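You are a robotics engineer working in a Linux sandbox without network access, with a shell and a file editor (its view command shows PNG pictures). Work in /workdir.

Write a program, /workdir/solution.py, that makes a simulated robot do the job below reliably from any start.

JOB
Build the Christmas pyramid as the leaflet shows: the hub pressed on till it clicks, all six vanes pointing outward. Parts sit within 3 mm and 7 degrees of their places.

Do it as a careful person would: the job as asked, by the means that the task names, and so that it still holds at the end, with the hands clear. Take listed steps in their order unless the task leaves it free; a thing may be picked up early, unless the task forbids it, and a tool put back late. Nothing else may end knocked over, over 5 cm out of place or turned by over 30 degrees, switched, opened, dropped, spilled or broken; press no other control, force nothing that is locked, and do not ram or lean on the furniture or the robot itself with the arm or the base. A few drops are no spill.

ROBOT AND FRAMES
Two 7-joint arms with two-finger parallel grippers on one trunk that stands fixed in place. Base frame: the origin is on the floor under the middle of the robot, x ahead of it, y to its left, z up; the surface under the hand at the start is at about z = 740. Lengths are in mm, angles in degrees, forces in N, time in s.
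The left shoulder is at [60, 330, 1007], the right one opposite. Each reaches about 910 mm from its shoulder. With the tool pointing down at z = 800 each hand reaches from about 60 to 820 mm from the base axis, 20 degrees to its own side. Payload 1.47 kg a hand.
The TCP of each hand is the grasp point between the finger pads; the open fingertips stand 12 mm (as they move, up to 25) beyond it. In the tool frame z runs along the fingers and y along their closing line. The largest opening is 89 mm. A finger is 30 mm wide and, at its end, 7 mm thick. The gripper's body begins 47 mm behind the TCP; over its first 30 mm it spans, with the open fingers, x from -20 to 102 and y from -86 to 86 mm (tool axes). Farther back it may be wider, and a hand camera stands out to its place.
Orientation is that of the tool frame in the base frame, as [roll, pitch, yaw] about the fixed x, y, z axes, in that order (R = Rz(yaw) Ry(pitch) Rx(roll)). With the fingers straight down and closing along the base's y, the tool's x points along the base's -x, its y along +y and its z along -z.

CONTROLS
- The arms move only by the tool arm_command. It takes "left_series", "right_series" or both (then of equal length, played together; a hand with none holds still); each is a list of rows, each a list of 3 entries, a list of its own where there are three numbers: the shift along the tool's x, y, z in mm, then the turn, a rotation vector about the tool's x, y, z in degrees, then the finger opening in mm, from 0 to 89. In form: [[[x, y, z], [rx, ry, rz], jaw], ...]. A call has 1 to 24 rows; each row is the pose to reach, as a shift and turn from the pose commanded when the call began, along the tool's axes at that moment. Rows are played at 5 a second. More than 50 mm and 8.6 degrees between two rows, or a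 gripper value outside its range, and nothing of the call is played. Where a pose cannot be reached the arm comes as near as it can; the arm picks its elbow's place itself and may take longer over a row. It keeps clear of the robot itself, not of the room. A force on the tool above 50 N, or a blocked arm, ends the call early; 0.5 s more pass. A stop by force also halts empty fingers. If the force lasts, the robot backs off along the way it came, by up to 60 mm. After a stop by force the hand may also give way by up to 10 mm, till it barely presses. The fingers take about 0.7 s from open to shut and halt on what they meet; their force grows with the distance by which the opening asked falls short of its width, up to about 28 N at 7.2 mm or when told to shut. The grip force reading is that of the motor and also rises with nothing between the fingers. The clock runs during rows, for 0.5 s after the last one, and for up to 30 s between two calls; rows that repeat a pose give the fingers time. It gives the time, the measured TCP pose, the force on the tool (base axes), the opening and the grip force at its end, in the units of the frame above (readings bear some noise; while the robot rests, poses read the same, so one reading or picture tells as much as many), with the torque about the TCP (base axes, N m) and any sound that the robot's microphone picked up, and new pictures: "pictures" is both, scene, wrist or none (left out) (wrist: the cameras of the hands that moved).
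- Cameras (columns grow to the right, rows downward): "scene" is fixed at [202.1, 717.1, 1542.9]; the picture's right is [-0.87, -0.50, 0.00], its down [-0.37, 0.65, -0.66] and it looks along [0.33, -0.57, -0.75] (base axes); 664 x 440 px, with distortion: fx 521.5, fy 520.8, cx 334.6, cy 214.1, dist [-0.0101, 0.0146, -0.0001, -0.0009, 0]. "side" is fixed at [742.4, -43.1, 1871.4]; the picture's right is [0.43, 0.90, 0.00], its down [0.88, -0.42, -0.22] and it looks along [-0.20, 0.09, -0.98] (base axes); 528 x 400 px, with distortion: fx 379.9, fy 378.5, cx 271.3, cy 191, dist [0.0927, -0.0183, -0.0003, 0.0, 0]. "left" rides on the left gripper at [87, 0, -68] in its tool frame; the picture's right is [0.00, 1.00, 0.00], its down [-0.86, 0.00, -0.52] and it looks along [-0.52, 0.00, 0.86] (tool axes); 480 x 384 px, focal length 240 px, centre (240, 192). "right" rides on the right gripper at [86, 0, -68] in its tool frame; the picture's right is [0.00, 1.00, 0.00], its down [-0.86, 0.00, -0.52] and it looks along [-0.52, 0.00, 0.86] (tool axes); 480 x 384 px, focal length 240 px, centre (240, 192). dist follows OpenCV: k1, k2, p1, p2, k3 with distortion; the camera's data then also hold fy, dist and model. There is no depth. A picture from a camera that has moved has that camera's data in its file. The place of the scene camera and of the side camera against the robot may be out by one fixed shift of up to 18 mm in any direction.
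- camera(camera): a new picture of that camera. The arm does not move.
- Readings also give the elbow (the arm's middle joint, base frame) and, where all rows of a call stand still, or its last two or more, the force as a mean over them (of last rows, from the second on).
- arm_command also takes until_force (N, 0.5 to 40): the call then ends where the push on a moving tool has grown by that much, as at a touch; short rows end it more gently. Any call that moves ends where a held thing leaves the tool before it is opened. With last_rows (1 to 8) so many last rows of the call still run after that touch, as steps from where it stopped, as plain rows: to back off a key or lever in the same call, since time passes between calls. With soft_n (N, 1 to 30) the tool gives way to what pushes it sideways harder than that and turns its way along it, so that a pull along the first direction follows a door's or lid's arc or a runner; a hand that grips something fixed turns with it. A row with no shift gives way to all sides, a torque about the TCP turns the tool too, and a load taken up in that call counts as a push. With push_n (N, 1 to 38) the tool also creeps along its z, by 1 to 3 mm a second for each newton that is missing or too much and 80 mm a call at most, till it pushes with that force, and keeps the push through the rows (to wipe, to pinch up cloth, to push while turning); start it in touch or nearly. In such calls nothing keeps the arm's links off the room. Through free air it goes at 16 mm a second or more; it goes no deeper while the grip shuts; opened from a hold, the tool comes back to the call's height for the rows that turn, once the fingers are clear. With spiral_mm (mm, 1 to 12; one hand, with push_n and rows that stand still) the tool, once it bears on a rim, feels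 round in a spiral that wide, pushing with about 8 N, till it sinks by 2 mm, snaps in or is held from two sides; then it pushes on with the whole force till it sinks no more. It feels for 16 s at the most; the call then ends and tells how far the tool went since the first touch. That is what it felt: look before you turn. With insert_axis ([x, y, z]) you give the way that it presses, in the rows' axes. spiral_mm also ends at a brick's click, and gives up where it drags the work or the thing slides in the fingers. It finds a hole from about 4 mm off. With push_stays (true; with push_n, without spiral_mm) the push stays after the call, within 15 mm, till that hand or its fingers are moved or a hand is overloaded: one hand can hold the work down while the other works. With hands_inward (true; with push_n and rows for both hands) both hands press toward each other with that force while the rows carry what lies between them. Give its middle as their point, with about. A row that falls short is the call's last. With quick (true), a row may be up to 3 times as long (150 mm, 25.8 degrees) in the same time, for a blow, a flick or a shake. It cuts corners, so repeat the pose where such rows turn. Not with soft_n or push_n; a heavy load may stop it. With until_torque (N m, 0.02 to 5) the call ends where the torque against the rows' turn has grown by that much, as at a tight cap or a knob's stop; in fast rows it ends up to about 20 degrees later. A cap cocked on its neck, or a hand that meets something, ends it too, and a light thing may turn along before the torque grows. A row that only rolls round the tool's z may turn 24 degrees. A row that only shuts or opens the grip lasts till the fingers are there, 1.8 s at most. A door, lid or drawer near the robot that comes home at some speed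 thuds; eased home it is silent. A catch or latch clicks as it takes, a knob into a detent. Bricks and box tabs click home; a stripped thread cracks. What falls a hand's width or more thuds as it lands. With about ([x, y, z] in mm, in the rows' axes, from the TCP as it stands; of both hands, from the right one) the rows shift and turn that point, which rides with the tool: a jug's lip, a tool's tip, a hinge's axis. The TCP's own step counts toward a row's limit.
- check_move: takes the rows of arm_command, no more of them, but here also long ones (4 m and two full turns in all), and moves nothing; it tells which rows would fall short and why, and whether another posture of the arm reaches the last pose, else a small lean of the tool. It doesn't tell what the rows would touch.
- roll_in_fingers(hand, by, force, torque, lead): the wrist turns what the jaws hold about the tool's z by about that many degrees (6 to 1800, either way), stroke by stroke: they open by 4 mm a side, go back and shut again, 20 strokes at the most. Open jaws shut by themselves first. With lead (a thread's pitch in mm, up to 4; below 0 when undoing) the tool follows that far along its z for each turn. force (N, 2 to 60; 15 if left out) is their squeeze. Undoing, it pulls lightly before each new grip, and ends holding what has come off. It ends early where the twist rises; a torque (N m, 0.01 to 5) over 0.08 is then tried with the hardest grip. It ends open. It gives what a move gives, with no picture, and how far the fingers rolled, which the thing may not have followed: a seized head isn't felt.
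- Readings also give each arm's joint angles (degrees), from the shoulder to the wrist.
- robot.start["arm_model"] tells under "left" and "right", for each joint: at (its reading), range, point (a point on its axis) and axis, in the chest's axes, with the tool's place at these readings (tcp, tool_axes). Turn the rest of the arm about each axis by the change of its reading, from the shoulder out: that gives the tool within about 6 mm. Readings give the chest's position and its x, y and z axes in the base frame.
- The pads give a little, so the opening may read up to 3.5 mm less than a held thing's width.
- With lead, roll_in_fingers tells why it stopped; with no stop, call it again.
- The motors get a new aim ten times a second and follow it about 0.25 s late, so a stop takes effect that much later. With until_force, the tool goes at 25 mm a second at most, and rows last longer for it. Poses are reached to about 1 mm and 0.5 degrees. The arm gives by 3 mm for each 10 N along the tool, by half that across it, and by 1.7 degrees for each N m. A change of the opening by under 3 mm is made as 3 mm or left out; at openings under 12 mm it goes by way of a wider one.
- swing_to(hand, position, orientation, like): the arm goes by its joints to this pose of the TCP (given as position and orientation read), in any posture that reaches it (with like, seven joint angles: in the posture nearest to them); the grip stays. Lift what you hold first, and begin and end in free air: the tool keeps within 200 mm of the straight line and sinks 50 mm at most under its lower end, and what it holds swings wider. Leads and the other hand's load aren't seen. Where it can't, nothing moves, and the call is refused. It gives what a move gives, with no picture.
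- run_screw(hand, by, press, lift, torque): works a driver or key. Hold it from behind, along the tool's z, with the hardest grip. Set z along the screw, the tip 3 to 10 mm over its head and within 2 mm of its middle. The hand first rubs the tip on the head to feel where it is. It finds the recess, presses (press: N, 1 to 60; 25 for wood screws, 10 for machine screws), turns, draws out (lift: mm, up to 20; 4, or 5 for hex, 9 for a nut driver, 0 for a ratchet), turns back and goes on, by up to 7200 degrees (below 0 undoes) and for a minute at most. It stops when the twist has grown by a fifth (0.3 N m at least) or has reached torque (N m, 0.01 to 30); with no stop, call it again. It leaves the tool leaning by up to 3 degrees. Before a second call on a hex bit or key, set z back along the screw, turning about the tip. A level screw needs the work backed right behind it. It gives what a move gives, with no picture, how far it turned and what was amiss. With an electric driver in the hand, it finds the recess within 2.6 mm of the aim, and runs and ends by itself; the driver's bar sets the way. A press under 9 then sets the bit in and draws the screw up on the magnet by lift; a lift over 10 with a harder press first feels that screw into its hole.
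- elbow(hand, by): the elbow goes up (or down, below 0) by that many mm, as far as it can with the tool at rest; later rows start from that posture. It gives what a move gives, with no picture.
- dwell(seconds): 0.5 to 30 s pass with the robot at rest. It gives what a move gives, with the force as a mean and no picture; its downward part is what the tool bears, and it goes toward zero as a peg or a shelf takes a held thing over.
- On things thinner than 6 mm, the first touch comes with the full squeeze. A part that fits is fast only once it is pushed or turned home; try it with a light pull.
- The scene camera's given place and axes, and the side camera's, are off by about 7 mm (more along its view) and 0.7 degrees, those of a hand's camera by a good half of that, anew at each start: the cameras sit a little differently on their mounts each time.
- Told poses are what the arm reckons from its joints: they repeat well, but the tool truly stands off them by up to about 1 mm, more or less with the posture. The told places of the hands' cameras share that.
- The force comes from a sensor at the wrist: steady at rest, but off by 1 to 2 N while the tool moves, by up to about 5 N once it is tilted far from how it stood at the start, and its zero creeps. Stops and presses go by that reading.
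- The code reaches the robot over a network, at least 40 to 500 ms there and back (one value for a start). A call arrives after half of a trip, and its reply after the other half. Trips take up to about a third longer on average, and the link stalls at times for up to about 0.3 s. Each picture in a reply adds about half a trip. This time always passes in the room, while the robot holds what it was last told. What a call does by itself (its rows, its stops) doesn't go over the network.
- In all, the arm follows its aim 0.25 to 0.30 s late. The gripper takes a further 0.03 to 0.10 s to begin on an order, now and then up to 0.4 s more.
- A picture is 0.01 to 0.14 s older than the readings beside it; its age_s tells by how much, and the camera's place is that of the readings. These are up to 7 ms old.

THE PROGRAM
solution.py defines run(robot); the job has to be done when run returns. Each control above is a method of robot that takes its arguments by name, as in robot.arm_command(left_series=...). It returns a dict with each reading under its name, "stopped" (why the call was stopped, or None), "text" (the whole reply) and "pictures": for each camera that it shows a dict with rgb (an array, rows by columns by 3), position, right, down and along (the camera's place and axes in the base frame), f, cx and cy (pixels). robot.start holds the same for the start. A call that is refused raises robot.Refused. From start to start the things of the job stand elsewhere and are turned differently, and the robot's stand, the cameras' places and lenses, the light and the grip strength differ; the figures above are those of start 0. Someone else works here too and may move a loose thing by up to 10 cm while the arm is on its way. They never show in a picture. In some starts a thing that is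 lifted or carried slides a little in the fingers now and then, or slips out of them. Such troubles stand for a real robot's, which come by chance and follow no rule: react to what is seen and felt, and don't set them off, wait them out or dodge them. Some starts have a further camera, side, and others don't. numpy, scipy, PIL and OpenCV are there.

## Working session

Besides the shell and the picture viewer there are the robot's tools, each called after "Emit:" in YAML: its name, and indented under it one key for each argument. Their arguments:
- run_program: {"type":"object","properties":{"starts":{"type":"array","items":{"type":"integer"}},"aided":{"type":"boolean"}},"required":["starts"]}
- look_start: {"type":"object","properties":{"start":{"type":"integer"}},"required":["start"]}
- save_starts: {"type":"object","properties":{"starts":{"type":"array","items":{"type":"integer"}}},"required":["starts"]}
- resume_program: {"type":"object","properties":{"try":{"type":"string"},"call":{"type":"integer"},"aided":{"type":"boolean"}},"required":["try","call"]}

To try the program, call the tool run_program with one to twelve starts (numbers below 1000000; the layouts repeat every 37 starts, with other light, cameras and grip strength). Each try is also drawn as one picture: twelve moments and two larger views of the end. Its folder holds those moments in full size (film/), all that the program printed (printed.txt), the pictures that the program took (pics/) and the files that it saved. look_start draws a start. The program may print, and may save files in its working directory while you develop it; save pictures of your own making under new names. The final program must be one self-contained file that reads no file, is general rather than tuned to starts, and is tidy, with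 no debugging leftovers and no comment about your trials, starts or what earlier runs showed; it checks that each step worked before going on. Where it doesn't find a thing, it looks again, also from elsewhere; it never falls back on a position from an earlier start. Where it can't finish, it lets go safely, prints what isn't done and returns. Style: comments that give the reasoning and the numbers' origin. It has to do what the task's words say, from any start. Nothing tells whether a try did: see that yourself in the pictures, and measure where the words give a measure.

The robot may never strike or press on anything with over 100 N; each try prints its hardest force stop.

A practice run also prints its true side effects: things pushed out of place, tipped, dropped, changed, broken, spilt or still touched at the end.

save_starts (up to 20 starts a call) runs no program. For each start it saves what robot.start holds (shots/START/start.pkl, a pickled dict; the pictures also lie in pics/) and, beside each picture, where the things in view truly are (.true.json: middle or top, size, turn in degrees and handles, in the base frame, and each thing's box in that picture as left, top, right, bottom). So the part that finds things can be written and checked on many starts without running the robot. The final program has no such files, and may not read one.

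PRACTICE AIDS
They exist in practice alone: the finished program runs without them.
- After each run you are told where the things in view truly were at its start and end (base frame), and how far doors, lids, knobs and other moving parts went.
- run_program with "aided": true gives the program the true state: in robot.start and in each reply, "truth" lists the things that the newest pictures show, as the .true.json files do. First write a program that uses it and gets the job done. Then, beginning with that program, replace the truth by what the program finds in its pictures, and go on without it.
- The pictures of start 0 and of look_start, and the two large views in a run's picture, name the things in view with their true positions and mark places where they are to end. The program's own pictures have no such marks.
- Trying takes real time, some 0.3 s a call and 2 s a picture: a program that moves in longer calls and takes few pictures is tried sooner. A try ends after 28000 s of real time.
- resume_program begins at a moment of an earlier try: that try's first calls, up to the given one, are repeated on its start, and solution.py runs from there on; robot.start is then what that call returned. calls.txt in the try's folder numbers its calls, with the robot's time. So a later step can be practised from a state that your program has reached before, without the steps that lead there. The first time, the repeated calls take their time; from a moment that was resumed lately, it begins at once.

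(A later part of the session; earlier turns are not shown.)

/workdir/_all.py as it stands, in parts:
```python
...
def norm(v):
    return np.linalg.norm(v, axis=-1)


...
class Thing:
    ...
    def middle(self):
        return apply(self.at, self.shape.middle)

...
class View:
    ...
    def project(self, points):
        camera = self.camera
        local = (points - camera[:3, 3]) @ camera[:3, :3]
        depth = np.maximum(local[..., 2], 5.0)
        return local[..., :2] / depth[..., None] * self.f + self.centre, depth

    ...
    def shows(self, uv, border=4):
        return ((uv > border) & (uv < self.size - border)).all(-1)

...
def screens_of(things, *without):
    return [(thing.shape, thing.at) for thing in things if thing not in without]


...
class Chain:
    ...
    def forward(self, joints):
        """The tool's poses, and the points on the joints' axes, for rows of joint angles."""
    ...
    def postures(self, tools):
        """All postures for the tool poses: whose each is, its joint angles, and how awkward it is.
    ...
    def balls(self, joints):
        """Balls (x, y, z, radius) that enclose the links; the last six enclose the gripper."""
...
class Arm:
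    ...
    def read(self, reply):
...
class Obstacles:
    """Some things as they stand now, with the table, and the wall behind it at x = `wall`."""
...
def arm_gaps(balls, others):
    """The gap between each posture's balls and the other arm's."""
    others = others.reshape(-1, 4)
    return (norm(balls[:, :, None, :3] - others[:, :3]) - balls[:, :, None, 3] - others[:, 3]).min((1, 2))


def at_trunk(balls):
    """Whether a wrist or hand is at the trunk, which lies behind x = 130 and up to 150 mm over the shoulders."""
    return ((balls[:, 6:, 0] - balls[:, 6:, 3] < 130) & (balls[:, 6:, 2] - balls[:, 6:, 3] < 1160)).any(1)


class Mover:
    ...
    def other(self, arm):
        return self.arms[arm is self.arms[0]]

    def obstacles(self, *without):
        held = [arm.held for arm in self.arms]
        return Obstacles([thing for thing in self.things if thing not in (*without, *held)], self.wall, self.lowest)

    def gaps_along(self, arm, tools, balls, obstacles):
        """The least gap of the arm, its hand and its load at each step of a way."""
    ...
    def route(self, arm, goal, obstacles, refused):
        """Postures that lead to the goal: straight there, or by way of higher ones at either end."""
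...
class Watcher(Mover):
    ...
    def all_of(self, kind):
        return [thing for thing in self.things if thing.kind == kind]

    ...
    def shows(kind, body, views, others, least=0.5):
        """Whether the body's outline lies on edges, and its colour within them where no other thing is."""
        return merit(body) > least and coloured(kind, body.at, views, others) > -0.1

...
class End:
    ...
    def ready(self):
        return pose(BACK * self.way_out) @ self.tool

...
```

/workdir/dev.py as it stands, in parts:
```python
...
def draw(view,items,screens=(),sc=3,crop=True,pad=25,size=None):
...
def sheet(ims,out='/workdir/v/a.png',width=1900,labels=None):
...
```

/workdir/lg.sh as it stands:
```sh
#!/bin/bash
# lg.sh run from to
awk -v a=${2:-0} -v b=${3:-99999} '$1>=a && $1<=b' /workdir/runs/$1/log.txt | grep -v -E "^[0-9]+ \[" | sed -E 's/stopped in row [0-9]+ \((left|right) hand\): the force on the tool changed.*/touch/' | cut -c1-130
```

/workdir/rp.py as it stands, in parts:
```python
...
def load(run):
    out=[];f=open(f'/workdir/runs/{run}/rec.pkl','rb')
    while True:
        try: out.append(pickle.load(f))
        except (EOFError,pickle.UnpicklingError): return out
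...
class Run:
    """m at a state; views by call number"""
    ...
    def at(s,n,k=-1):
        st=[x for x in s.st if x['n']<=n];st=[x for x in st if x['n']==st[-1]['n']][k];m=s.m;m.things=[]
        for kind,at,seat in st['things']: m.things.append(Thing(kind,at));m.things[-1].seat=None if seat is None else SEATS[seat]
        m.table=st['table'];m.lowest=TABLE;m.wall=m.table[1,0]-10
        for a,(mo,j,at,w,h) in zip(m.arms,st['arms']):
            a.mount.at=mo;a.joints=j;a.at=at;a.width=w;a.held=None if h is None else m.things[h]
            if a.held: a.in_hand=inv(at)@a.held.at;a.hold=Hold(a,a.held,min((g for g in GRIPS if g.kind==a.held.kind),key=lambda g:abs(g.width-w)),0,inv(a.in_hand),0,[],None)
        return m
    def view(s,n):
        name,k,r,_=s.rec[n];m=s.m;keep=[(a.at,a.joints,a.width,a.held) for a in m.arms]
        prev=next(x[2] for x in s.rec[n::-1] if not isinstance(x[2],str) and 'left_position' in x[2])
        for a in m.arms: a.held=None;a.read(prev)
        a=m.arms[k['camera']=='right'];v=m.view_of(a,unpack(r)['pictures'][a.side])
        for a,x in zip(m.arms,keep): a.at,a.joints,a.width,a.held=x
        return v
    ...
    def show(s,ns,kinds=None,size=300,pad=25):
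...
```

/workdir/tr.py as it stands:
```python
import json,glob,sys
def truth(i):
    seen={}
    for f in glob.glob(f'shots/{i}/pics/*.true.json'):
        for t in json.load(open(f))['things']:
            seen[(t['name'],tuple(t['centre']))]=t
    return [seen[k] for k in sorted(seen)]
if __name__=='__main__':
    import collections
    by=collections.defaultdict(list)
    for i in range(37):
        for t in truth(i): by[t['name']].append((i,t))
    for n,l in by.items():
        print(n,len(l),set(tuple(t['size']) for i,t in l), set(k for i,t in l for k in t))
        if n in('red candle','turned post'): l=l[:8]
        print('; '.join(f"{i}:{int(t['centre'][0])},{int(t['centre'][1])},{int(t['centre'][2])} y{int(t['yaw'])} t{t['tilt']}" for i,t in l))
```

```bash
cd /workdir && cat src/p5_motion.py; sed -n '/^class Thing/,$p' src/p1_geometry.py; grep -n "class Thing" -A32 src/p3b_search.py src/p2_models.py | head -60
```

```text
# ---------------------------------------------------------------------------------------------
# Keeping clear
# ---------------------------------------------------------------------------------------------

ROOMY = 20.0  # gaps beyond this are not told apart
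ARMS_APART = 25.0  # least gap between the balls of the two arms


class Obstacles:
    """Some things as they stand now, with the table, and the wall behind it at x = `wall`."""

    def __init__(self, things, wall, lowest=TABLE):
        self.wall, self.lowest = wall, lowest
        self.points = np.vstack([apply(thing.at, thing.shape.skin) for thing in things] + [np.zeros((1, 3))])
        self.columns = self.points.T.copy()
        self.slabs = [(bare_slab(thing.kind), thing.at) for thing in things if thing.kind in SLABS]

    @cached_property
    def tree(self):
        return cKDTree(self.points)

    def around(self, point):
        """Leaves the gripper's checks to the points within its length of a place, which is quicker."""
        self.columns = self.points[norm(self.points - point) < 290].T.copy()
        return self

    def flat_gaps(self, points):
        """Each point's distance from the table, the wall, and the faces of the large things."""
        columns = points.reshape(-1, 3).T
        gaps = np.minimum(columns[2] - self.lowest, self.wall - columns[0])
        for shape, at in self.slabs:
            local, near = shape.near(at, columns, ROOMY)
            if len(local):
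                gaps[near] = np.minimum(gaps[near], shape.gaps(local)[:, 0])
        return gaps.reshape(points.shape[:-1])

    def hand_gap(self, tool, opening, enough=ROOMY):
        """How far the gripper is from everything. Its body counts as 4 mm larger than its fingers."""
        shape, (corners, extra) = half_hand(round(opening)), hand_corners(round(opening))
        gap = min((self.flat_gaps(apply(tool, corners)) - extra).min(), enough)
        local = shape.near(tool, self.columns, gap + 4, mirrored=True)[0]
        if len(local):
            gap = min(gap, (shape.gaps(local).min(1) - 4 * ramp(fingertip(opening) - local[:, 2], 25, 60)).min())
        return gap

    def ball_gaps(self, balls):
        near = self.tree.query(balls[..., :3], distance_upper_bound=balls[..., 3].max() + ROOMY)[0]
        return np.minimum(np.minimum(near, self.flat_gaps(balls[..., :3])) - balls[..., 3], ROOMY)

    def load_gap(self, thing, at):
        points = apply(at, thing.shape.skin[::3])
        return min(self.tree.query(points, distance_upper_bound=ROOMY)[0].min(), self.flat_gaps(points).min())


@lru_cache(maxsize=None)
def bare_slab(kind):
    return Shape([(SHAPES[kind].corners[0], WOOD)])


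def arm_gaps(balls, others):
    """The gap between each posture's balls and the other arm's."""
    others = others.reshape(-1, 4)
    return (norm(balls[:, :, None, :3] - others[:, :3]) - balls[:, :, None, 3] - others[:, 3]).min((1, 2))


def at_trunk(balls):
    """Whether a wrist or hand is at the trunk, which lies behind x = 130 and up to 150 mm over the shoulders."""
    return ((balls[:, 6:, 0] - balls[:, 6:, 3] < 130) & (balls[:, 6:, 2] - balls[:, 6:, 3] < 1160)).any(1)


class Mover:
    """Both arms among the things: it finds clear ways for them, and places to look from."""

    def __init__(self, robot):
        self.robot = robot
        self.arms = [Arm(robot, side) for side in ('left', 'right')]
        self.things = []
        # Until the table has been seen, the hands stay over the tallest part and before the leaflet.
        self.wall, self.lowest = 800.0, TABLE + 210

    def other(self, arm):
        return self.arms[arm is self.arms[0]]

    def obstacles(self, *without):
        held = [arm.held for arm in self.arms]
        return Obstacles([thing for thing in self.things if thing not in (*without, *held)], self.wall, self.lowest)

    def gaps_along(self, arm, tools, balls, obstacles):
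        """The least gap of the arm, its hand and its load at each step of a way."""
        rough = obstacles.ball_gaps(balls)
        gaps = rough[:, :-6].min(1) + 8  # the balls are some 8 mm larger than the links
        for k, tool in enumerate(tools):
            if rough[k, -6:].min() < ROOMY:
                gaps[k] = min(gaps[k], obstacles.hand_gap(tool, arm.width))
            if arm.held:
                gaps[k] = min(gaps[k], obstacles.load_gap(arm.held, tool @ arm.in_hand))
        return gaps

    def swing_is_clear(self, arm, first, last, obstacles, tight):
        """Whether the arm may go from one posture to the other with all joints turning evenly.

        It keeps 15 mm off everything, but for the ends listed as `tight`; from there the gap has to open.
        """
        way = np.linspace(first, last, int(np.abs(last - first) @ (1, 1, 1, 1, .5, .5, .3) / 2.5) + 2)
        tools, balls = arm.chain.forward(way)[0], arm.chain.balls(way)
        others = self.other(arm).chain.balls(self.other(arm).joints)
        apart_by = arm_gaps(balls, others)
        if apart_by.min() < min(ARMS_APART, apart_by[0] - 1) or at_trunk(balls)[1:].any():
            return False
        if tools[:, 2, 3].min() < tools[[0, -1], 2, 3].min() - 35:  # swing_to allows 50
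            return False
        gaps = self.gaps_along(arm, tools, balls, obstacles)
        needed = np.full(len(way), 15.0)
        for end in tight:
            far = norm(tools[:, :3, 3] - tools[end, :3, 3])
            needed = np.min([needed, gaps[end] - 2.5 + 0.6 * far, max(gaps[end] - 2.5, 1) + 0.08 * far], 0)
        return (gaps >= needed).all()

    def home(self, arm):
        """A posture high over the arm's own side, out of the other's way."""
        side = np.sign(arm.chain.shoulder[1])
        return arm.chain.solve(frame((400, 470 * side, 1130), heading(90 + 20 * side), 0.25 * X - Z) @ turn(180 * Z),
                               np.zeros(7))[0][0]

    def route(self, arm, goal, obstacles, refused):
        """Postures that lead to the goal: straight there, or by way of higher ones at either end."""
        def raised(joints):
            tool = arm.chain.forward([joints])[0][0]
            inward = unit((arm.chain.shoulder - tool[:3, 3]) * (1, 1, 0))
            shifts = [up * Z + back * inward for up, back in ((60, 0), (130, 15), (220, 50), (300, 110))]
            shifts += [-70 * tool[:3, 2], 50 * Z - 110 * tool[:3, 2]]
            found, costs = arm.chain.solve([pose(shift) @ tool for shift in shifts], joints, effort=8)
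            # Where the arm is stretched too far to go straight up, it can still be lifted at the shoulder.
            lifted = joints - np.outer((9, 20), np.eye(7)[1])
            return [*found[np.isfinite(costs)], *lifted[lifted[:, 1] > arm.chain.low[1]]]

        def clear(first, last):
            leg, tight = [nodes[first], nodes[last]], [0] * (first == 0) + [-1] * (last == 1)
            return all(np.abs(leg - other).max() > 3 for other in refused) and self.swing_is_clear(arm, *leg, obstacles, tight)

        nodes = [arm.joints, goal, *raised(arm.joints), *raised(goal), self.home(arm)]
        nodes += raised((arm.joints + goal) / 2)
        # Best first; a leg is only checked once it lies on the quickest way that is left.
        queue, reached = [(0.0, 0.0, [0])], set()
        while queue:
            _, spent, way = heapq.heappop(queue)
            here = way[-1]
            if here in reached or (here and not clear(way[-2], here)):
                continue
            if here == 1:
                return [nodes[k] for k in way[1:]]
            reached.add(here)
            for k in set(range(len(nodes))) - reached:
                more = spent + 60 + np.abs(nodes[k] - nodes[here]).max()
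                heapq.heappush(queue, (more + (k != 1) * (60 + np.abs(nodes[k] - goal).max()), more, way + [k]))
        return None

    def go(self, arm, joints, goal=None):
        """Takes the arm to a posture, by another way if the robot refuses one. Tells whether it got there."""
        obstacles, refused = self.obstacles(), []
        for _ in range(3):
            way = self.route(arm, joints, obstacles, refused)
            if way is None:
                break
            try:
                for leg in way:
                    self.sweep(arm, leg, goal if leg is way[-1] else None)
                return True
            except self.robot.Refused:
                log('  refused', arm.side, np.round(arm.joints), np.round(leg))
                refused.append(np.array([arm.joints, leg]))
        return False

    @staticmethod
    def sweep(arm, joints, goal):
        """One leg of a way. swing_to keeps within 200 mm of the straight line, so a wide arc is taken in parts."""
        arc = arm.chain.forward(np.linspace(arm.joints, joints, 9))[0][:, :3, 3]
        parts = 1 + int(norm(arc - np.linspace(arc[0], arc[-1], 9)).max() / 140)
        for k, step in enumerate(np.linspace(arm.joints, joints, parts + 1)[1:]):
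            arm.swing(step, goal if k == parts - 1 else None)
            if arm.stopped:
                raise Mishap(f'the {arm.side} arm was stopped on its way: {arm.stopped}')

    def travel(self, arm, joints, goal=None, others_yield=True):
        """As go; the other arm makes way if it has to."""
        if not (self.go(arm, joints, goal) or (others_yield and self.park(self.other(arm)) and self.go(arm, joints, goal))):
            raise Mishap(f'the {arm.side} arm finds no clear way')

    def park(self, arm):
        """Sends the arm home. Tells whether it moved."""
        home = self.home(arm)
        return np.abs(arm.joints - home).max() > 10 and self.go(arm, home)

    def make_room(self, arm, postures):
        other = self.other(arm)
        if arm_gaps(arm.chain.balls(postures), other.chain.balls(other.joints)).min() < ARMS_APART + 10:
            self.park(other)

    def screens_of_other(self, arm):
        other = self.other(arm)
        links_ = [(ball(radius - 10), pose(centre)) for *centre, radius in other.chain.balls(other.joints)[0, 2:-6]]
        return [*other.screens(), (HOUSING, other.at), *links_]

    def view_of(self, arm, picture):
        cloth = cloth_colour(picture['rgb'])
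        arm.cloth = arm.cloth if cloth is None else cloth
        return View(picture, arm.at, arm.mount, [*arm.screens(), *self.screens_of_other(arm)], arm.cloth)

    def snap(self, arm):
        for either in self.arms:
            either.settle()
        return self.view_of(arm, self.robot.camera(camera=arm.side)['pictures'][arm.side])

    def viewpoints(self, arm, eyes, target, costs, sights=None, keep_off=(), screens=(), hand_side=(0, 0, 0)):
        """Yields postures that look at the target from one of the eyes, the best first.

        `costs` rates the eyes. `sights` are points that neither the things nor the `screens` should
        hide; `keep_off` are more postures of the other arm to stay clear of; `hand_side` is where
        the gripper had best be.
        """
        other, obstacles = self.other(arm), self.obstacles()
        rolls = np.arange(-180, 180, 45)
        # The gripper shows at the picture's lower edge, so the camera aims 5 degrees under the target.
        tools = np.array([frame(eye, Z + 0.01 * X, target - eye) @ turn(roll * Z) @ turn(-5 * X) @ inv(arm.mount.at)
                          for eye in eyes for roll in rolls])
        joints, total = arm.chain.solve(tools, arm.joints)
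        total = total + np.repeat(costs, len(rolls)) + tools[:, :3, 0] @ hand_side
        others = other.chain.balls([other.joints, *keep_off])
        screens = [*screens, *screens_of(self.things), *self.screens_of_other(arm)]
        blocked, queue = {}, [(cost, False, k) for k, cost in enumerate(total) if np.isfinite(cost)]
        heapq.heapify(queue)
        while queue:
            cost, rated, k = heapq.heappop(queue)
            eye = k // len(rolls)
            if not rated:
                if eye not in blocked:
                    blocked[eye] = 0 if sights is None else hidden(eyes[eye], sights + 8 * unit(eyes[eye] - sights), screens).mean()
                heapq.heappush(queue, (cost + 5 * blocked[eye], True, k))
                continue
            balls = arm.chain.balls(joints[k])
            if (arm_gaps(balls, others)[0] > ARMS_APART + 5
                    and self.gaps_along(arm, tools[k:k + 1], balls, obstacles)[0] > 16):
                yield cost, joints[k], tools[k]

    def look_from(self, arm, eyes, target, costs, **wishes):
        """A picture from the best viewpoint that the arm can get to, or None."""
        for _, joints, tool in itertools.islice(self.viewpoints(arm, eyes, target, costs, **wishes), 6):
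            if self.go(arm, joints, tool):
                return self.snap(arm)
        return None

class Thing:
    """A thing on the table, where it is believed to be, and the views that showed it there."""

    def __init__(self, kind, at, views=()):
        self.kind, self.shape, self.at = kind, SHAPES[kind], at
        self.views = list(views)
        self.seat = None  # set once it is built in
        self.square = False  # whether it is known to stand flat on its shoulder in that seat
        self.clicked = False  # whether it was heard to click home
        self.close = False  # whether it has been measured from close by

    @property
    def middle(self):
        return apply(self.at, self.shape.middle)

    @property
    def tilt(self):
        return angle(self.at[:3, 2], Z)

    def pieces(self):
        return [apply(self.at, corners) for corners in self.shape.corners]
```

```bash
cd /workdir && ./lg.sh 015_start2 180 200; echo; ./lg.sh 015_start2 639 697; echo; ./lg.sh 015_start5 650 661; echo; ./lg.sh 015_start5 996 1010 | head -12; echo; ./lg.sh 015_start5 135 160;  ./lg.sh 015_start5 203 225; echo; ./lg.sh 015_start22 200 256
```

```text
183 held merit 0.81 [-0.4 -0.1 -0. -0. -0.5 -0. ] width 20.3
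183 deliver 0.9 lw21l-30t30(0.0,0.0)-lw21l-30t28(0.0,0.9)
186 host [0.87] [-0.7 -0.1 0.2 -0. -0.1 2.9] eye [ 142. -246. 136.]
186 review base support 0.87 length 821
187 refused left [-1. 46. 6. 76. 30. 60. 78.] [ 70. -8. -22. 111. -29. 63. -115.]
188 refused left [-1. 46. 6. 76. 30. 60. 78.] [ 53. -18. -4. 108. -25. 75. -120.]
189 refused left [-1. 46. 6. 76. 30. 60. 78.] [ -12. 3. 57. 115. -32. 50. -110.]
191 refused left [-1. 46. 6. 76. 30. 60. 78.] [ 70. -8. -22. 111. -29. 63. -115.]
192 refused left [-1. 46. 6. 76. 30. 60. 78.] [ 53. -18. -4. 108. -25. 75. -120.]
193 refused left [-1. 46. 6. 76. 30. 60. 78.] [ -12. 3. 57. 115. -32. 50. -110.]
193 MISHAP the left arm finds no clear way
195 held merit 0.81 [-0.4 -0.1 -0. 0. -0.5 -0. ] width 20.3
195 deliver 0.9 lw21l-30t30(0.0,0.0)-lw21l-30t28(0.0,0.9)
198 host [0.88] [-0.8 -0.1 0.1 -0. 0. 1.1] eye [ 49. -279. 136.]
198 review base support 0.86 length 799

639 seated merit 0.13 [-1.4 -0.8 -5.4] [-1. 1.2 0.1]
639 MISHAP the hub is not in its seat
639 search ['hub']
651 review base support 0.91 length 1635
651 found; missing []
651 hub t=924 cpu 138 3.4 lw64l-75t16(0.0,2.2)-lw64l-75t75(0.0,1.2) [611. 112. 772.] tilt 90
655 confirm hub merit 0.88 moved 1.1
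655 review light board support 0.90 length 347
655 review candle support 0.02 length 151
655 MISHAP something is no longer where it was
655 search ['candle']
668 review base support 0.86 length 1939
668 review light board support 0.98 length 1565
668 found; missing []
675 confirm candle merit 0.85 moved 1.8
675 review base support 0.97 length 558
675 review light board support 1.00 length 214
678 confirm candle merit 0.85 moved 6.7
681 reach_in short 0.8 [ 1.2 -0.6 0.2]
682 pinch width 14.1 of 13.8 [ 0.9 -1.2 0.2]
686 held merit 0.79 [ 0.3 0. 0.4 0. 0.3 -0.3] width 14.1
686 deliver None
686 lay_down at [352. -30. 749.]
690 held merit 0.79 [ 0.8 0. 0.3 0. 0.1 -0.2] width 14.1
692 ! r touch
694 MISHAP the candle could not be brought to a seat as it was held
694 candle t=1008 cpu 161 3.9 rw14l90t0(1.1,0.4)-rw14l90t90(1.1,2.5) [320. -12. 748.] tilt 90
697 confirm candle merit 0.88 moved 6.4
697 candle t=1015 cpu 167 4.1 rw14l90t3(1.1,0.6)-rw14l90t90(1.1,2.5) [318. -18. 748.] tilt 87

653 seated merit 0.75 [ 1.2 -0.4 0. ] [-0.8 -0. 0. ]
653 hub t=846 cpu 87 0.5 lw64l15t15(0.0,0.1)-lw64l15t15(0.0,0.4) [ 473. -205. 763.] tilt 0
657 confirm hub merit 0.96 moved 1.1
657 MISHAP the left arm finds no clear way
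657 hub t=851 cpu 88 0.8 lw64l-15t15(0.0,0.3)-lw64l-15t15(0.0,0.5) [ 473. -205. 763.] tilt 0
660 confirm hub merit 0.96 moved 0.6
660 MISHAP the left arm finds no clear way
660 hub t=856 cpu 90 0.7 rw64l0t0(0.0,0.2)-rw64l0t0(0.0,0.5) [ 473. -205. 763.] tilt 0

996 seated merit 0.81 [ 0.2 -1.5 0. ] [-3.3 3.1 2. ]
996 vane t=1307 cpu 132 5.6 rw2l-180t40(1.5,0.6)=>lw6l10t9(0.3,1.7) [ 858. -321. 751.] tilt 86
1001 confirm vane merit 0.82 moved 1.5
1001 MISHAP the right arm finds no clear way
1001 vane t=1315 cpu 136 5.9 rw2l-180t39(1.1,1.2)=>lw6l10t9(0.3,1.7) [ 859. -321. 750.] tilt 86
1004 confirm vane merit 0.80 moved 0.5
1004 MISHAP the right arm finds no clear way
1004 vane t=1322 cpu 139 6.4 rw2l-180t39(1.7,1.1)=>lw6l10t9(0.3,1.7) [ 858. -321. 750.] tilt 86
1007 confirm vane merit 0.83 moved 0.5
1007 MISHAP the right arm finds no clear way
1007 vane t=1327 cpu 143 6.5 rw2l-180t39(2.2,0.7)=>lw6l10t9(0.3,1.7) [ 858. -321. 750.] tilt 86
1010 confirm vane merit 0.85 moved 0.8

135 seated merit 0.85 [0.3 0. 0. ] [-0.1 -0.1 -0. ]
135 fir t=196 cpu 33 2.3 lw21l15t15(1.0,0.2)-lw21l15t13(1.0,1.1) [623. 270. 781.] tilt 0
141 confirm fir merit 0.85 moved 0.9
141 review light board support 0.98 length 574
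145 confirm fir merit 0.82 moved 1.3
145 MISHAP the fir is not where it was
145 search ['fir']
160 review light board support 0.97 length 1852
160 found; missing []
160 fir t=229 cpu 37 2.4 lw21l-30t30(0.9,0.2)-lw21l-30t29(0.9,1.3) [816. 230. 771.] tilt 0
203 seated merit 0.85 [-0.1 -0.3 0. ] [-0.1 0.6 -0. ]
203 fir t=284 cpu 40 2.2 lw21l15t15(1.0,0.2)-lw21l15t13(1.0,1.0) [623. 270. 781.] tilt 0
208 confirm fir merit 0.85 moved 0.8
208 review light board support 0.98 length 677
212 confirm fir merit 0.81 moved 0.8
212 MISHAP the fir is not where it was
212 search ['fir']
225 review light board support 0.96 length 1921
225 found; missing []
225 fir t=313 cpu 43 2.4 lw21l-30t30(0.9,0.3)-lw21l-30t28(0.9,1.2) [623. 270. 781.] tilt 0

208 peeks 2
212 work [0.92 0.86] unsure 0.35 0.13 slip [ 0.3 0. -1.2 0.2 0.4 0.1] h 30.7
212 line_up off [-0.1 -0.4 12.7] [ 0.1 -0.2 -0. ]
217 work [0.92 0.82] unsure 0.35 0.13 slip [ 0.2 0. -1.1 0.2 0.6 0.1] h 17.6
217 line_up off [-0.4 0.3 5.1] [-0.1 0.5 -0. ]
220 ! r touch
220 lower to -2.0 got 5.7 [-0.9 0.2 1.3]
223 work [0.42 0.78] unsure 0.42 0.60 slip [-0.4 0.1 -0.5 0.4 -0.3 0.1] h 4.1
225 lower to -4.0 got -2.9 [-0.7 0. 4.1]
228 SLID 0.55 -> 0.79 [-0.9 0.3 -1.4 0.5 -7.8 0.2]
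228 work [0.42 0.79] unsure 1.17 0.60 slip [-0.9 0.3 -1.4 0.5 -7.8 0.2] h -2.9
233 seated merit 0.76 [ 8.8 3.7 -5.5] [-1.6 0.5 0. ]
243 seated merit 0.89 [ 5.4 4.1 -3.2] [-0.9 4.8 -0. ]
243 MISHAP the fir is not in its seat
243 search ['fir']
256 review base support 0.89 length 2601
256 found; missing []
256 fir t=470 cpu 54 2.9 lw21l15t16(1.0,0.4)-lw21l15t11(1.0,1.5) [457. -97. 799.] tilt 1
```

```bash
cd /workdir && cat > a.py <<'E'
from rp import *
rec=load('015_start2')
for n in (185,187,188,189,191): print(n,rec[n][0],rec[n][1] if n>186 else '',rec[n][2] if isinstance(rec[n][2],str) else '')
ims=[];L=[]
r=Run('015_start2');i,l=r.show([655],['candle'],size=380,pad=60);ims+=i;L+=l
r=Run('015_start5');i,l=r.show([145],['fir'],size=380,pad=60);ims+=i;L+=l
r=Run('015_start22');i,l=r.show([223,228,233],['fir','spindle'],size=380,pad=20);ims+=i;L+=l
sheet(ims,labels=L)
E
OMP_NUM_THREADS=1 python a.py
```

```text
185 dwell  
187 swing_to {'hand': 'left', 'position': [465.9827948609796, 20.635516118363086, 1096.248612435792], 'like': [69.98050525454752, -8.217470285934155, -22.173773744453996, 110.97971790364306, -28.967126251081083, 63.07732833816601, -115.0], 'orientation': [179.63769018847188, 27.669277844099774, -172.91699105189483]} it found no way there; nothing moved
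188 swing_to {'hand': 'left', 'position': [418.2725171457651, 57.00904376507211, 1176.2489662791263], 'like': [53.05624630156791, -17.553854663548776, -3.632461370495264, 107.88748027974202, -24.9889661611642, 75.21769481728194, -120.0], 'orientation': [179.6376446805712, 27.66929632100702, -172.9169160174826]} it found no way there; nothing moved
189 swing_to {'hand': 'left', 'position': [493.8414449748028, -0.5467074840574355, 1006.2453351106644], 'like': [-11.974460965747511, 2.7149681917069586, 57.1455221472105, 115.34103117109811, -31.96061425908036, 50.078756288621975, -110.0], 'orientation': [179.63749418078044, 27.669001057705902, -172.91716332331526]} it found no way there; nothing moved
191 swing_to {'hand': 'left', 'position': [465.9827948609796, 20.635516118363086, 1096.248612435792], 'like': [69.98050525454752, -8.217470285934155, -22.173773744453996, 110.97971790364306, -28.967126251081083, 63.07732833816601, -115.0], 'orientation': [179.63769018847188, 27.669277844099774, -172.91699105189483]} it found no way there; nothing moved
```

View /workdir/v/a.png

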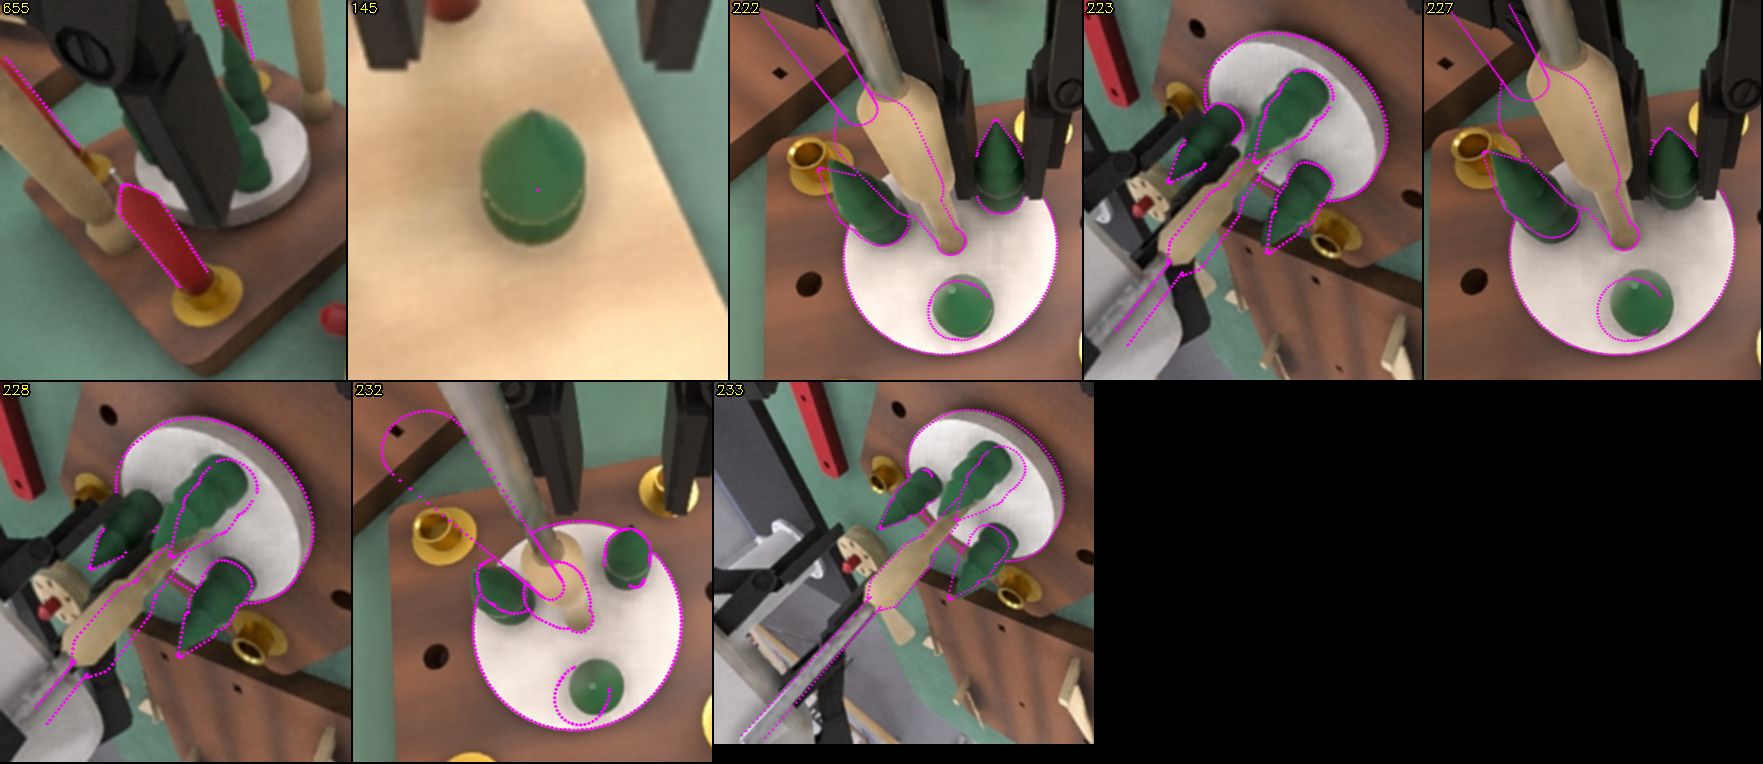

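```bash
cd /workdir && cat > a.py <<'E'
from rp import *
ims=[];L=[]
r=Run('015_start2')
m=r.at(586);v=r.view(589);ims.append(draw(v,[(t.shape,t.at) for t in m.things if t.kind in('spindle','fir','bar')],screens_of(m.things,*[t for t in m.things if t.kind in('spindle','fir','bar')]),size=400));L.append('before')
i,l=r.show([589],['spindle','bar'],size=400,pad=20);ims+=i;L+=l
i,l=r.show([675,678],['candle'],size=400,pad=20);ims+=i;L+=l
r=Run('015_start22')
m=r.at(692);v=r.view(696);ims.append(draw(v,[(t.shape,t.at) for t in m.things if t.kind in('spindle','fir','bar')],screens_of(m.things,*[t for t in m.things if t.kind in('spindle','fir','bar')]),size=400));L.append('before')
i,l=r.show([696],['spindle','bar'],size=400,pad=20);ims+=i;L+=l
sheet(ims,labels=L,width=1700)
r=Run('015_start2')
for n in (651,668,675,678):
    m=r.at(n);print(n,[(np.round(t.middle),round(t.tilt),bool(t.seat)) for t in m.things if t.kind=='candle'])
E
OMP_NUM_THREADS=1 python a.py
```

```text
651 [(array([502.,  78., 802.]), 0, True), (array([573., -87., 803.]), 1, True), (array([454., -40., 800.]), 0, True), (array([621.,  30., 802.]), 1, True)]
668 [(array([573., -87., 803.]), 1, True), (array([454., -40., 800.]), 0, True), (array([621.,  30., 802.]), 1, True), (array([472., 124., 763.]), 125, False)]
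675 [(array([573., -87., 803.]), 1, True), (array([454., -40., 800.]), 0, True), (array([621.,  30., 802.]), 1, True), (array([474., 123., 763.]), 125, False)]
678 [(array([573., -87., 803.]), 1, True), (array([454., -40., 800.]), 0, True), (array([621.,  30., 802.]), 1, True), (array([474., 123., 763.]), 125, False)]
```

View /workdir/v/a.png

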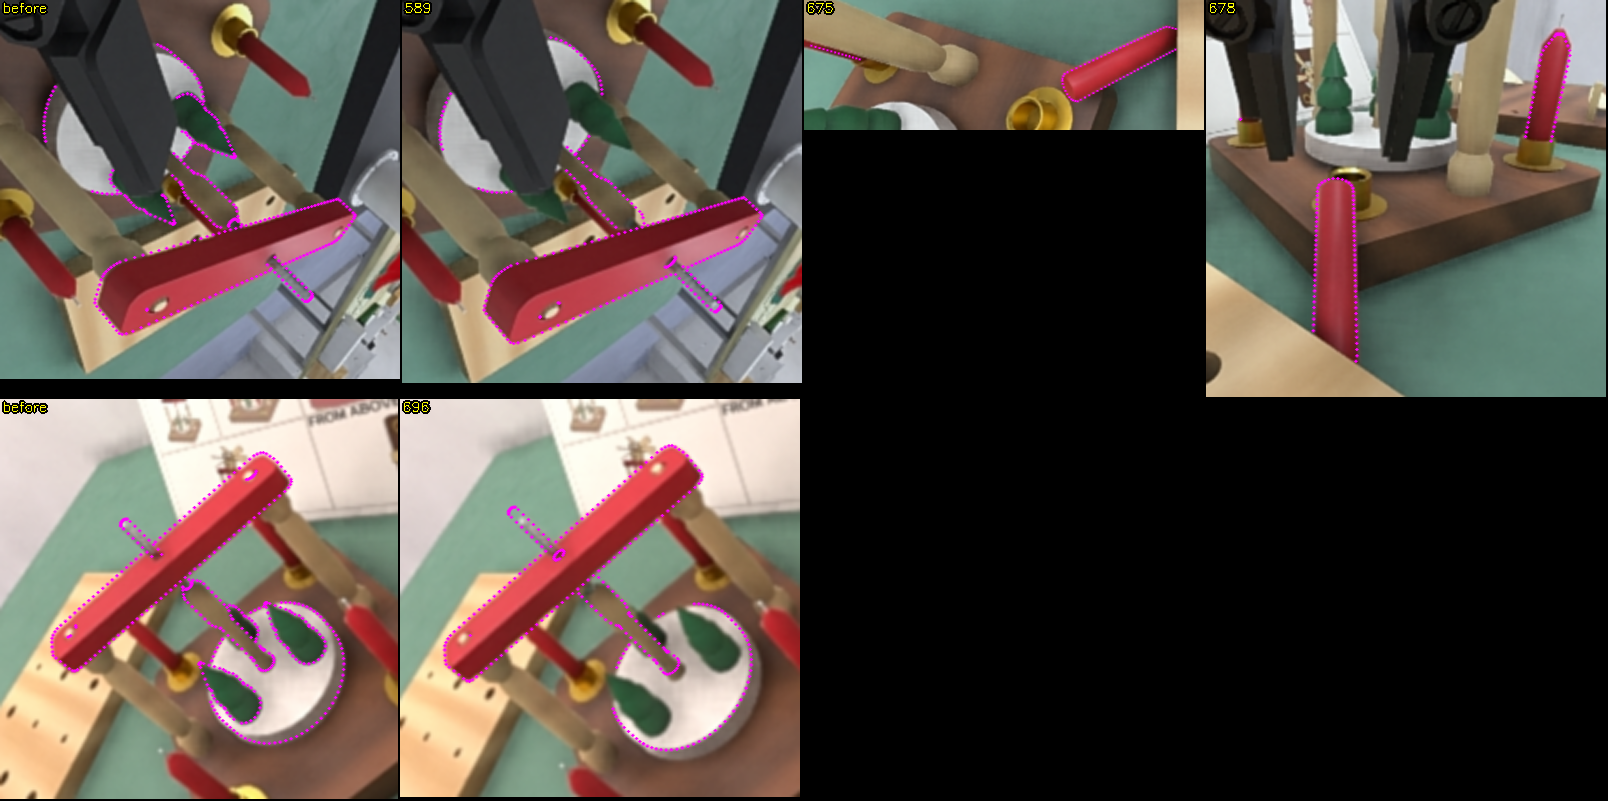

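```bash
cd /workdir && cat > a.py <<'E'
from rp import *
r=Run('015_start2');m=r.at(639)
c=[t for t in m.things if t.kind=='candle' and t.middle[1]>60][0]
ims=[];L=[];t0=None
for n in range(632,656):
    name,k,rep,_=r.rec[n]
    if name=='camera':
        v=r.view(n)
        if v.shows(v.project(c.middle[None])[0]).all(): ims.append(draw(v,[(c.shape,c.at)],size=200,pad=40));L.append(n)
    elif name=='swing_to' and not isinstance(rep,str):
        s=k['hand'];prev=next(x[2] for x in r.rec[n-1::-1] if not isinstance(x[2],str) and 'left_position' in x[2])
        j0,j1=np.array(prev[s+'_joint angles']),np.array(rep[s+'_joint angles']);a=m.arms[s=='right']
        way=np.linspace(j0,j1,60);tools=a.chain.forward(way)[0];a.width=prev[s+'_width'];a.held=None
        ob=Obstacles([c],2000,0)
        g=m.gaps_along(a,tools,a.chain.balls(way),ob)
        print(n,s,'dt %.1f'%(rep['t']-prev['t']),'maxj %.0f'%np.abs(j1-j0).max(),np.round(j1-j0),'off like %.0f'%np.abs(j1-k['like']).max(),'gap to candle %.0f'%g.min(),np.round(rep[s+'_position']),rep.get('heard'),rep['text'][:0])
sheet(ims,labels=L,width=1700)
E
OMP_NUM_THREADS=1 python a.py
```

```text
634 left dt 1.3 maxj 9 [ 7. -2. -8. -2. -0.  9.  4.] off like 1 gap to candle 28 [ 510.   35. 1009.] None 
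637 left dt 2.8 maxj 54 [-13.  -7.  -6.  21.  54.  -7.  40.] off like 8 gap to candle 28 [510.  65. 994.] None 
640 left dt 3.5 maxj 40 [ -6.   9.  17. -18. -40.  -8.  -5.] off like 1 gap to candle 28 [580.  53. 998.] None 
643 left dt 2.5 maxj 50 [  3. -19.  24.  31. -40. -21. -50.] off like 1 gap to candle 28 [411. -40. 971.] None 
646 right dt 2.4 maxj 40 [ 30.  -8. -26. -28. -26.  -6.  40.] off like 1 gap to candle 28 [ 638. -121.  944.] None 
649 left dt 3.6 maxj 105 [  0.  -4. -27.   5.  44.  -4. 105.] off like 2 gap to candle 28 [507. 115. 973.] None 
653 left dt 1.9 maxj 37 [  0.  37.  -0. -37. -23.  22. -15.] off like 1 gap to candle 28 [600. 104. 859.] None 
```

View /workdir/v/a.png

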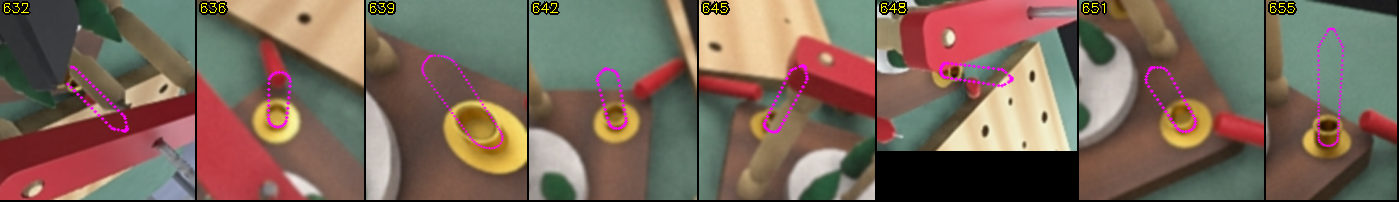

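```bash
cd /workdir && cat > a.py <<'E'
from rp import *
r=Run('015_start2')
for n in range(178,204):
    name,k,rep,_=r.rec[n]
    if name=='swing_to': print(n,k['hand'],np.round(k['like']),rep if isinstance(rep,str) else np.round(rep[k['hand']+'_joint angles']))
    else: print(n,name)
m=r.at(186);a=m.arms[0]
for g in ([70,-8,-22,111,-29,63,-115],[-12,3,57,115,-32,50,-110]):
    way=np.linspace(a.joints,g,12);t=a.chain.forward(way)[0][:,:3,3];print(np.round(t).T, np.round(norm(t-np.linspace(t[0],t[-1],12))))
E
OMP_NUM_THREADS=1 python a.py; grep -l "refused" runs/*/log.txt | wc -l; grep -h "refused" runs/01[2-5]*/log.txt | wc -l;  grep  "refused" runs/01[2-5]*/log.txt | cut -c1-150 | head -30
```

```text
178 arm_command
179 arm_command
180 arm_command
181 arm_command
182 dwell
183 camera
184 right [-1. 34.  6. 84. 33. 83. 55.] [ 1. 34.  4. 84. 34. 84. 55.]
185 dwell
186 camera
187 left [  70.   -8.  -22.  111.  -29.   63. -115.] it found no way there; nothing moved
188 left [  53.  -18.   -4.  108.  -25.   75. -120.] it found no way there; nothing moved
189 left [ -12.    3.   57.  115.  -32.   50. -110.] it found no way there; nothing moved
190 right [-20. -31.  -4. 123.   3.  76.  -5.] [-19. -31.  -5. 123.   3.  75.  -4.]
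191 left [  70.   -8.  -22.  111.  -29.   63. -115.] it found no way there; nothing moved
192 left [  53.  -18.   -4.  108.  -25.   75. -120.] it found no way there; nothing moved
193 left [ -12.    3.   57.  115.  -32.   50. -110.] it found no way there; nothing moved
194 dwell
195 camera
196 right [-11.  15.  14. 115.  42.  65.  60.] [ -7.  14.  10. 115.  43.  66.  60.]
197 dwell
198 camera
199 left [-20. -31.  -4. 123.   3.  76.  -5.] [-19. -31.  -5. 122.   3.  76.  -5.]
200 left [  55.    7.   -8.  120.  -34.   43. -100.] [  51.    7.   -4.  120.  -34.   44. -100.]
201 left [ 40.  15.   3. 119. -41.  36. -95.] [ 41.  16.   2. 119. -41.  36. -95.]
202 dwell
203 arm_command
[[ 710.  689.  667.  645.  622.  599.  575.  552.  529.  506.  485.  465.]
 [ 191.  159.  131.  107.   87.   69.   55.   43.   34.   27.   22.   19.]
 [ 838.  859.  882.  907.  932.  959.  985. 1011. 1036. 1058. 1078. 1095.]] [ 0. 17. 29. 37. 42. 43. 43. 39. 33. 25. 14.  0.]
[[ 710.  695.  678.  661.  643.  624.  604.  583.  562.  541.  519.  496.]
 [ 191.  171.  152.  132.  113.   95.   77.   60.   44.   28.   13.   -1.]
 [ 838.  858.  878.  898.  917.  935.  952.  968.  982.  993. 1002. 1007.]] [ 0.  6. 12. 17. 21. 24. 26. 25. 23. 18. 11.  0.]
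8
11
runs/012_start9/log.txt:523 refused right [ 52. 22. 3. 141. -14. -33. -61.] [ 60. -4. -13. 137. 78. 25. -40.]
runs/013_start4/log.txt:476 refused right [ 49. 43. -4. 75. 17. 53. 121.] [ 37. 50. 7. 58. -21. 76. -75.]
runs/014_start5/log.txt:562 refused right [ 46. 49. 0. 65. 16. 61. 106.] [ 35. 46. 10. 63. -23. 77. -65.]
runs/014_start7/log.txt:213 refused left [ -60. 29. 16. 114. 34. 85. -149.] [ 83. 12. -36. 87. -49. 105. 105.]
runs/015_start2/log.txt:187 refused left [-1. 46. 6. 76. 30. 60. 78.] [ 70. -8. -22. 111. -29. 63. -115.]
runs/015_start2/log.txt:188 refused left [-1. 46. 6. 76. 30. 60. 78.] [ 53. -18. -4. 108. -25. 75. -120.]
runs/015_start2/log.txt:189 refused left [-1. 46. 6. 76. 30. 60. 78.] [ -12. 3. 57. 115. -32. 50. -110.]
runs/015_start2/log.txt:191 refused left [-1. 46. 6. 76. 30. 60. 78.] [ 70. -8. -22. 111. -29. 63. -115.]
runs/015_start2/log.txt:192 refused left [-1. 46. 6. 76. 30. 60. 78.] [ 53. -18. -4. 108. -25. 75. -120.]
runs/015_start2/log.txt:193 refused left [-1. 46. 6. 76. 30. 60. 78.] [ -12. 3. 57. 115. -32. 50. -110.]
runs/015_start5/log.txt:901 refused left [ 43. 51. 7. 67. -15. 60. -45.] [ 41. 21. 5. 134. -12. -42. 100.]
```

```bash
cd /workdir && cat > a.py <<'E'
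from rp import *
r=Run('015_start5')
for n,kind in ((657,'hub'),(1001,'vane')):
    m=r.at(n,0)
    st=[x for x in r.st if x['n']==n]
    # joints after the look
    prev=next(x[2] for x in r.rec[n::-1] if not isinstance(x[2],str) and 'left_position' in x[2])
    for a in m.arms: a.read(prev)
    print(n,[ (a.side,np.round(a.joints),np.round(a.at[:3,3]),a.width) for a in m.arms])
    picks=[h for p in m.all_of(kind) if not p.seat for h in m.picks(p)]
    arm=m.arms[0 if kind=='hub' else 1]
    picks=[h for h in picks if h.arm is arm and (h.lean in (15,) if kind=='hub' else h.lean==-180 and h.grip.width<3)]
    picks=sorted(picks,key=lambda h:h.weakness+h.cost)[:2]
    for h in picks:
        e=h.end;print('  pick',h.lean,h.cost,np.round(e.postures),np.round(e.ready[:3,3]))
        arm.width=h.grip.opening
        ob=m.obstacles();way=np.linspace(arm.joints,e.postures[1],12);tools=arm.chain.forward(way)[0];b=arm.chain.balls(way)
        print('  gaps',np.round(m.gaps_along(arm,tools,b,ob)),'other',np.round(arm_gaps(b,m.other(arm).chain.balls(m.other(arm).joints))),at_trunk(b))
        print('  route',m.route(arm,e.postures[1],ob,[]))
E
OMP_NUM_THREADS=1 python a.py; sed -n '/def show/,$p' rp.py | head -0; cat > a2.py <<'E'
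from rp import *
rec=load('015_start5')
for n in list(range(653,662))+list(range(996,1005)):
    name,k,rep,_=rec[n]
    print(n,name,(k['hand'],np.round(k['like']),np.round(k['position'])) if name=='swing_to' else '')
E
python a2.py
```

```text
657 [('left', array([ 41.,  32.,   4., 100.,  41.,  39.,  16.]), array([ 472., -161.,  842.]), 75.1), ('right', array([  52.,   30.,   13.,  125., -109.,   71.,  115.]), array([462.,  66., 834.]), 88.4)]
  pick 15 0.09325096442330087 [[52. 45.  1. 91. -3. 29.  5.]
 [51. 37.  1. 95. -3. 32.  5.]
 [51. 40.  2. 91. -3. 34.  5.]] [ 464. -194.  814.]
  gaps [28. 28. 20. 20. 20. 20. 20. 20. 20. 20. 20. 20.] other [ 40.  35.  30.  25.  20.  15.  10.   5.   1.  -4. -10. -16.] [False False False False False False False False False False False False]
  route None
  pick 15 0.10283762608141928 [[ 48.  45.   4.  91.   2.  29. -15.]
 [ 48.  38.   4.  95.   2.  33. -15.]
 [ 49.  40.   4.  91.   2.  35. -15.]] [ 467. -191.  814.]
  gaps [28. 28. 20. 20. 20. 20. 20. 20. 20. 20. 20. 20.] other [40. 36. 32. 28. 23. 19. 15. 11.  7.  3. -1. -5.] [False False False False False False False False False False False False]
  route None
1001 [('left', array([ 84.,  64., -26.,  62., -63.,  97., 120.]), array([ 502., -136.,  958.]), 88.8), ('right', array([ -9.,  52.,   5.,  72.,  29.,  37., -64.]), array([ 813., -351.,  827.]), 14.1)]
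  pick -180 0.5834440799485878 [[ 10.  59. -13.  73. -37.  18. -35.]
 [ 12.  49. -12.  83. -43.  19. -30.]
 [ 10.  54. -12.  75. -33.  21. -40.]] [ 810. -316.  815.]
  gaps [20. 20. 20. 20. 20. 20. 20. 20. 20. 20. 20. 20.] other [34. 31. 29. 26. 24. 22. 20. 19. 17. 16. 15. 14.] [False False False False False False False False False False False False]
  route None
  pick -180 1.163323721287929 [[ 10.  62. -12.  69. -36.  20. -35.]
 [ 12.  53. -12.  77. -37.  21. -35.]
 [ 11.  56. -12.  72. -32.  23. -40.]] [ 830. -312.  819.]
  gaps [20. 20. 20. 20. 20. 20. 20. 20. 20. 20. 20. 20.] other [34. 31. 27. 24. 20. 17. 14. 11.  9.  6.  4.  2.] [False False False False False False False False False False False False]
  route None
653 camera 
654 arm_command 
655 swing_to ('left', array([ 40.,  32.,   4., 100.,  42.,  39.,  15.]), array([ 472., -160.,  842.]))
656 dwell 
657 camera 
658 swing_to ('left', array([44., 42.,  2., 78., 21., 57., 95.]), array([ 483., -191.,  852.]))
659 dwell 
660 camera 
661 arm_command 
996 camera 
997 arm_command 
998 swing_to ('right', array([ 23.,  30.,  -1.,  58.,  -7.,  90., -70.]), array([ 639., -117., 1087.]))
999 swing_to ('right', array([ -7.,  52.,   2.,  72.,  32.,  37., -65.]), array([ 813., -351.,  827.]))
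1000 dwell 
1001 camera 
1002 swing_to ('right', array([  3.,  47.,  -3.,  84.,   8.,  20., -15.]), array([ 806., -321.,  828.]))
1003 dwell 
1004 camera 
```

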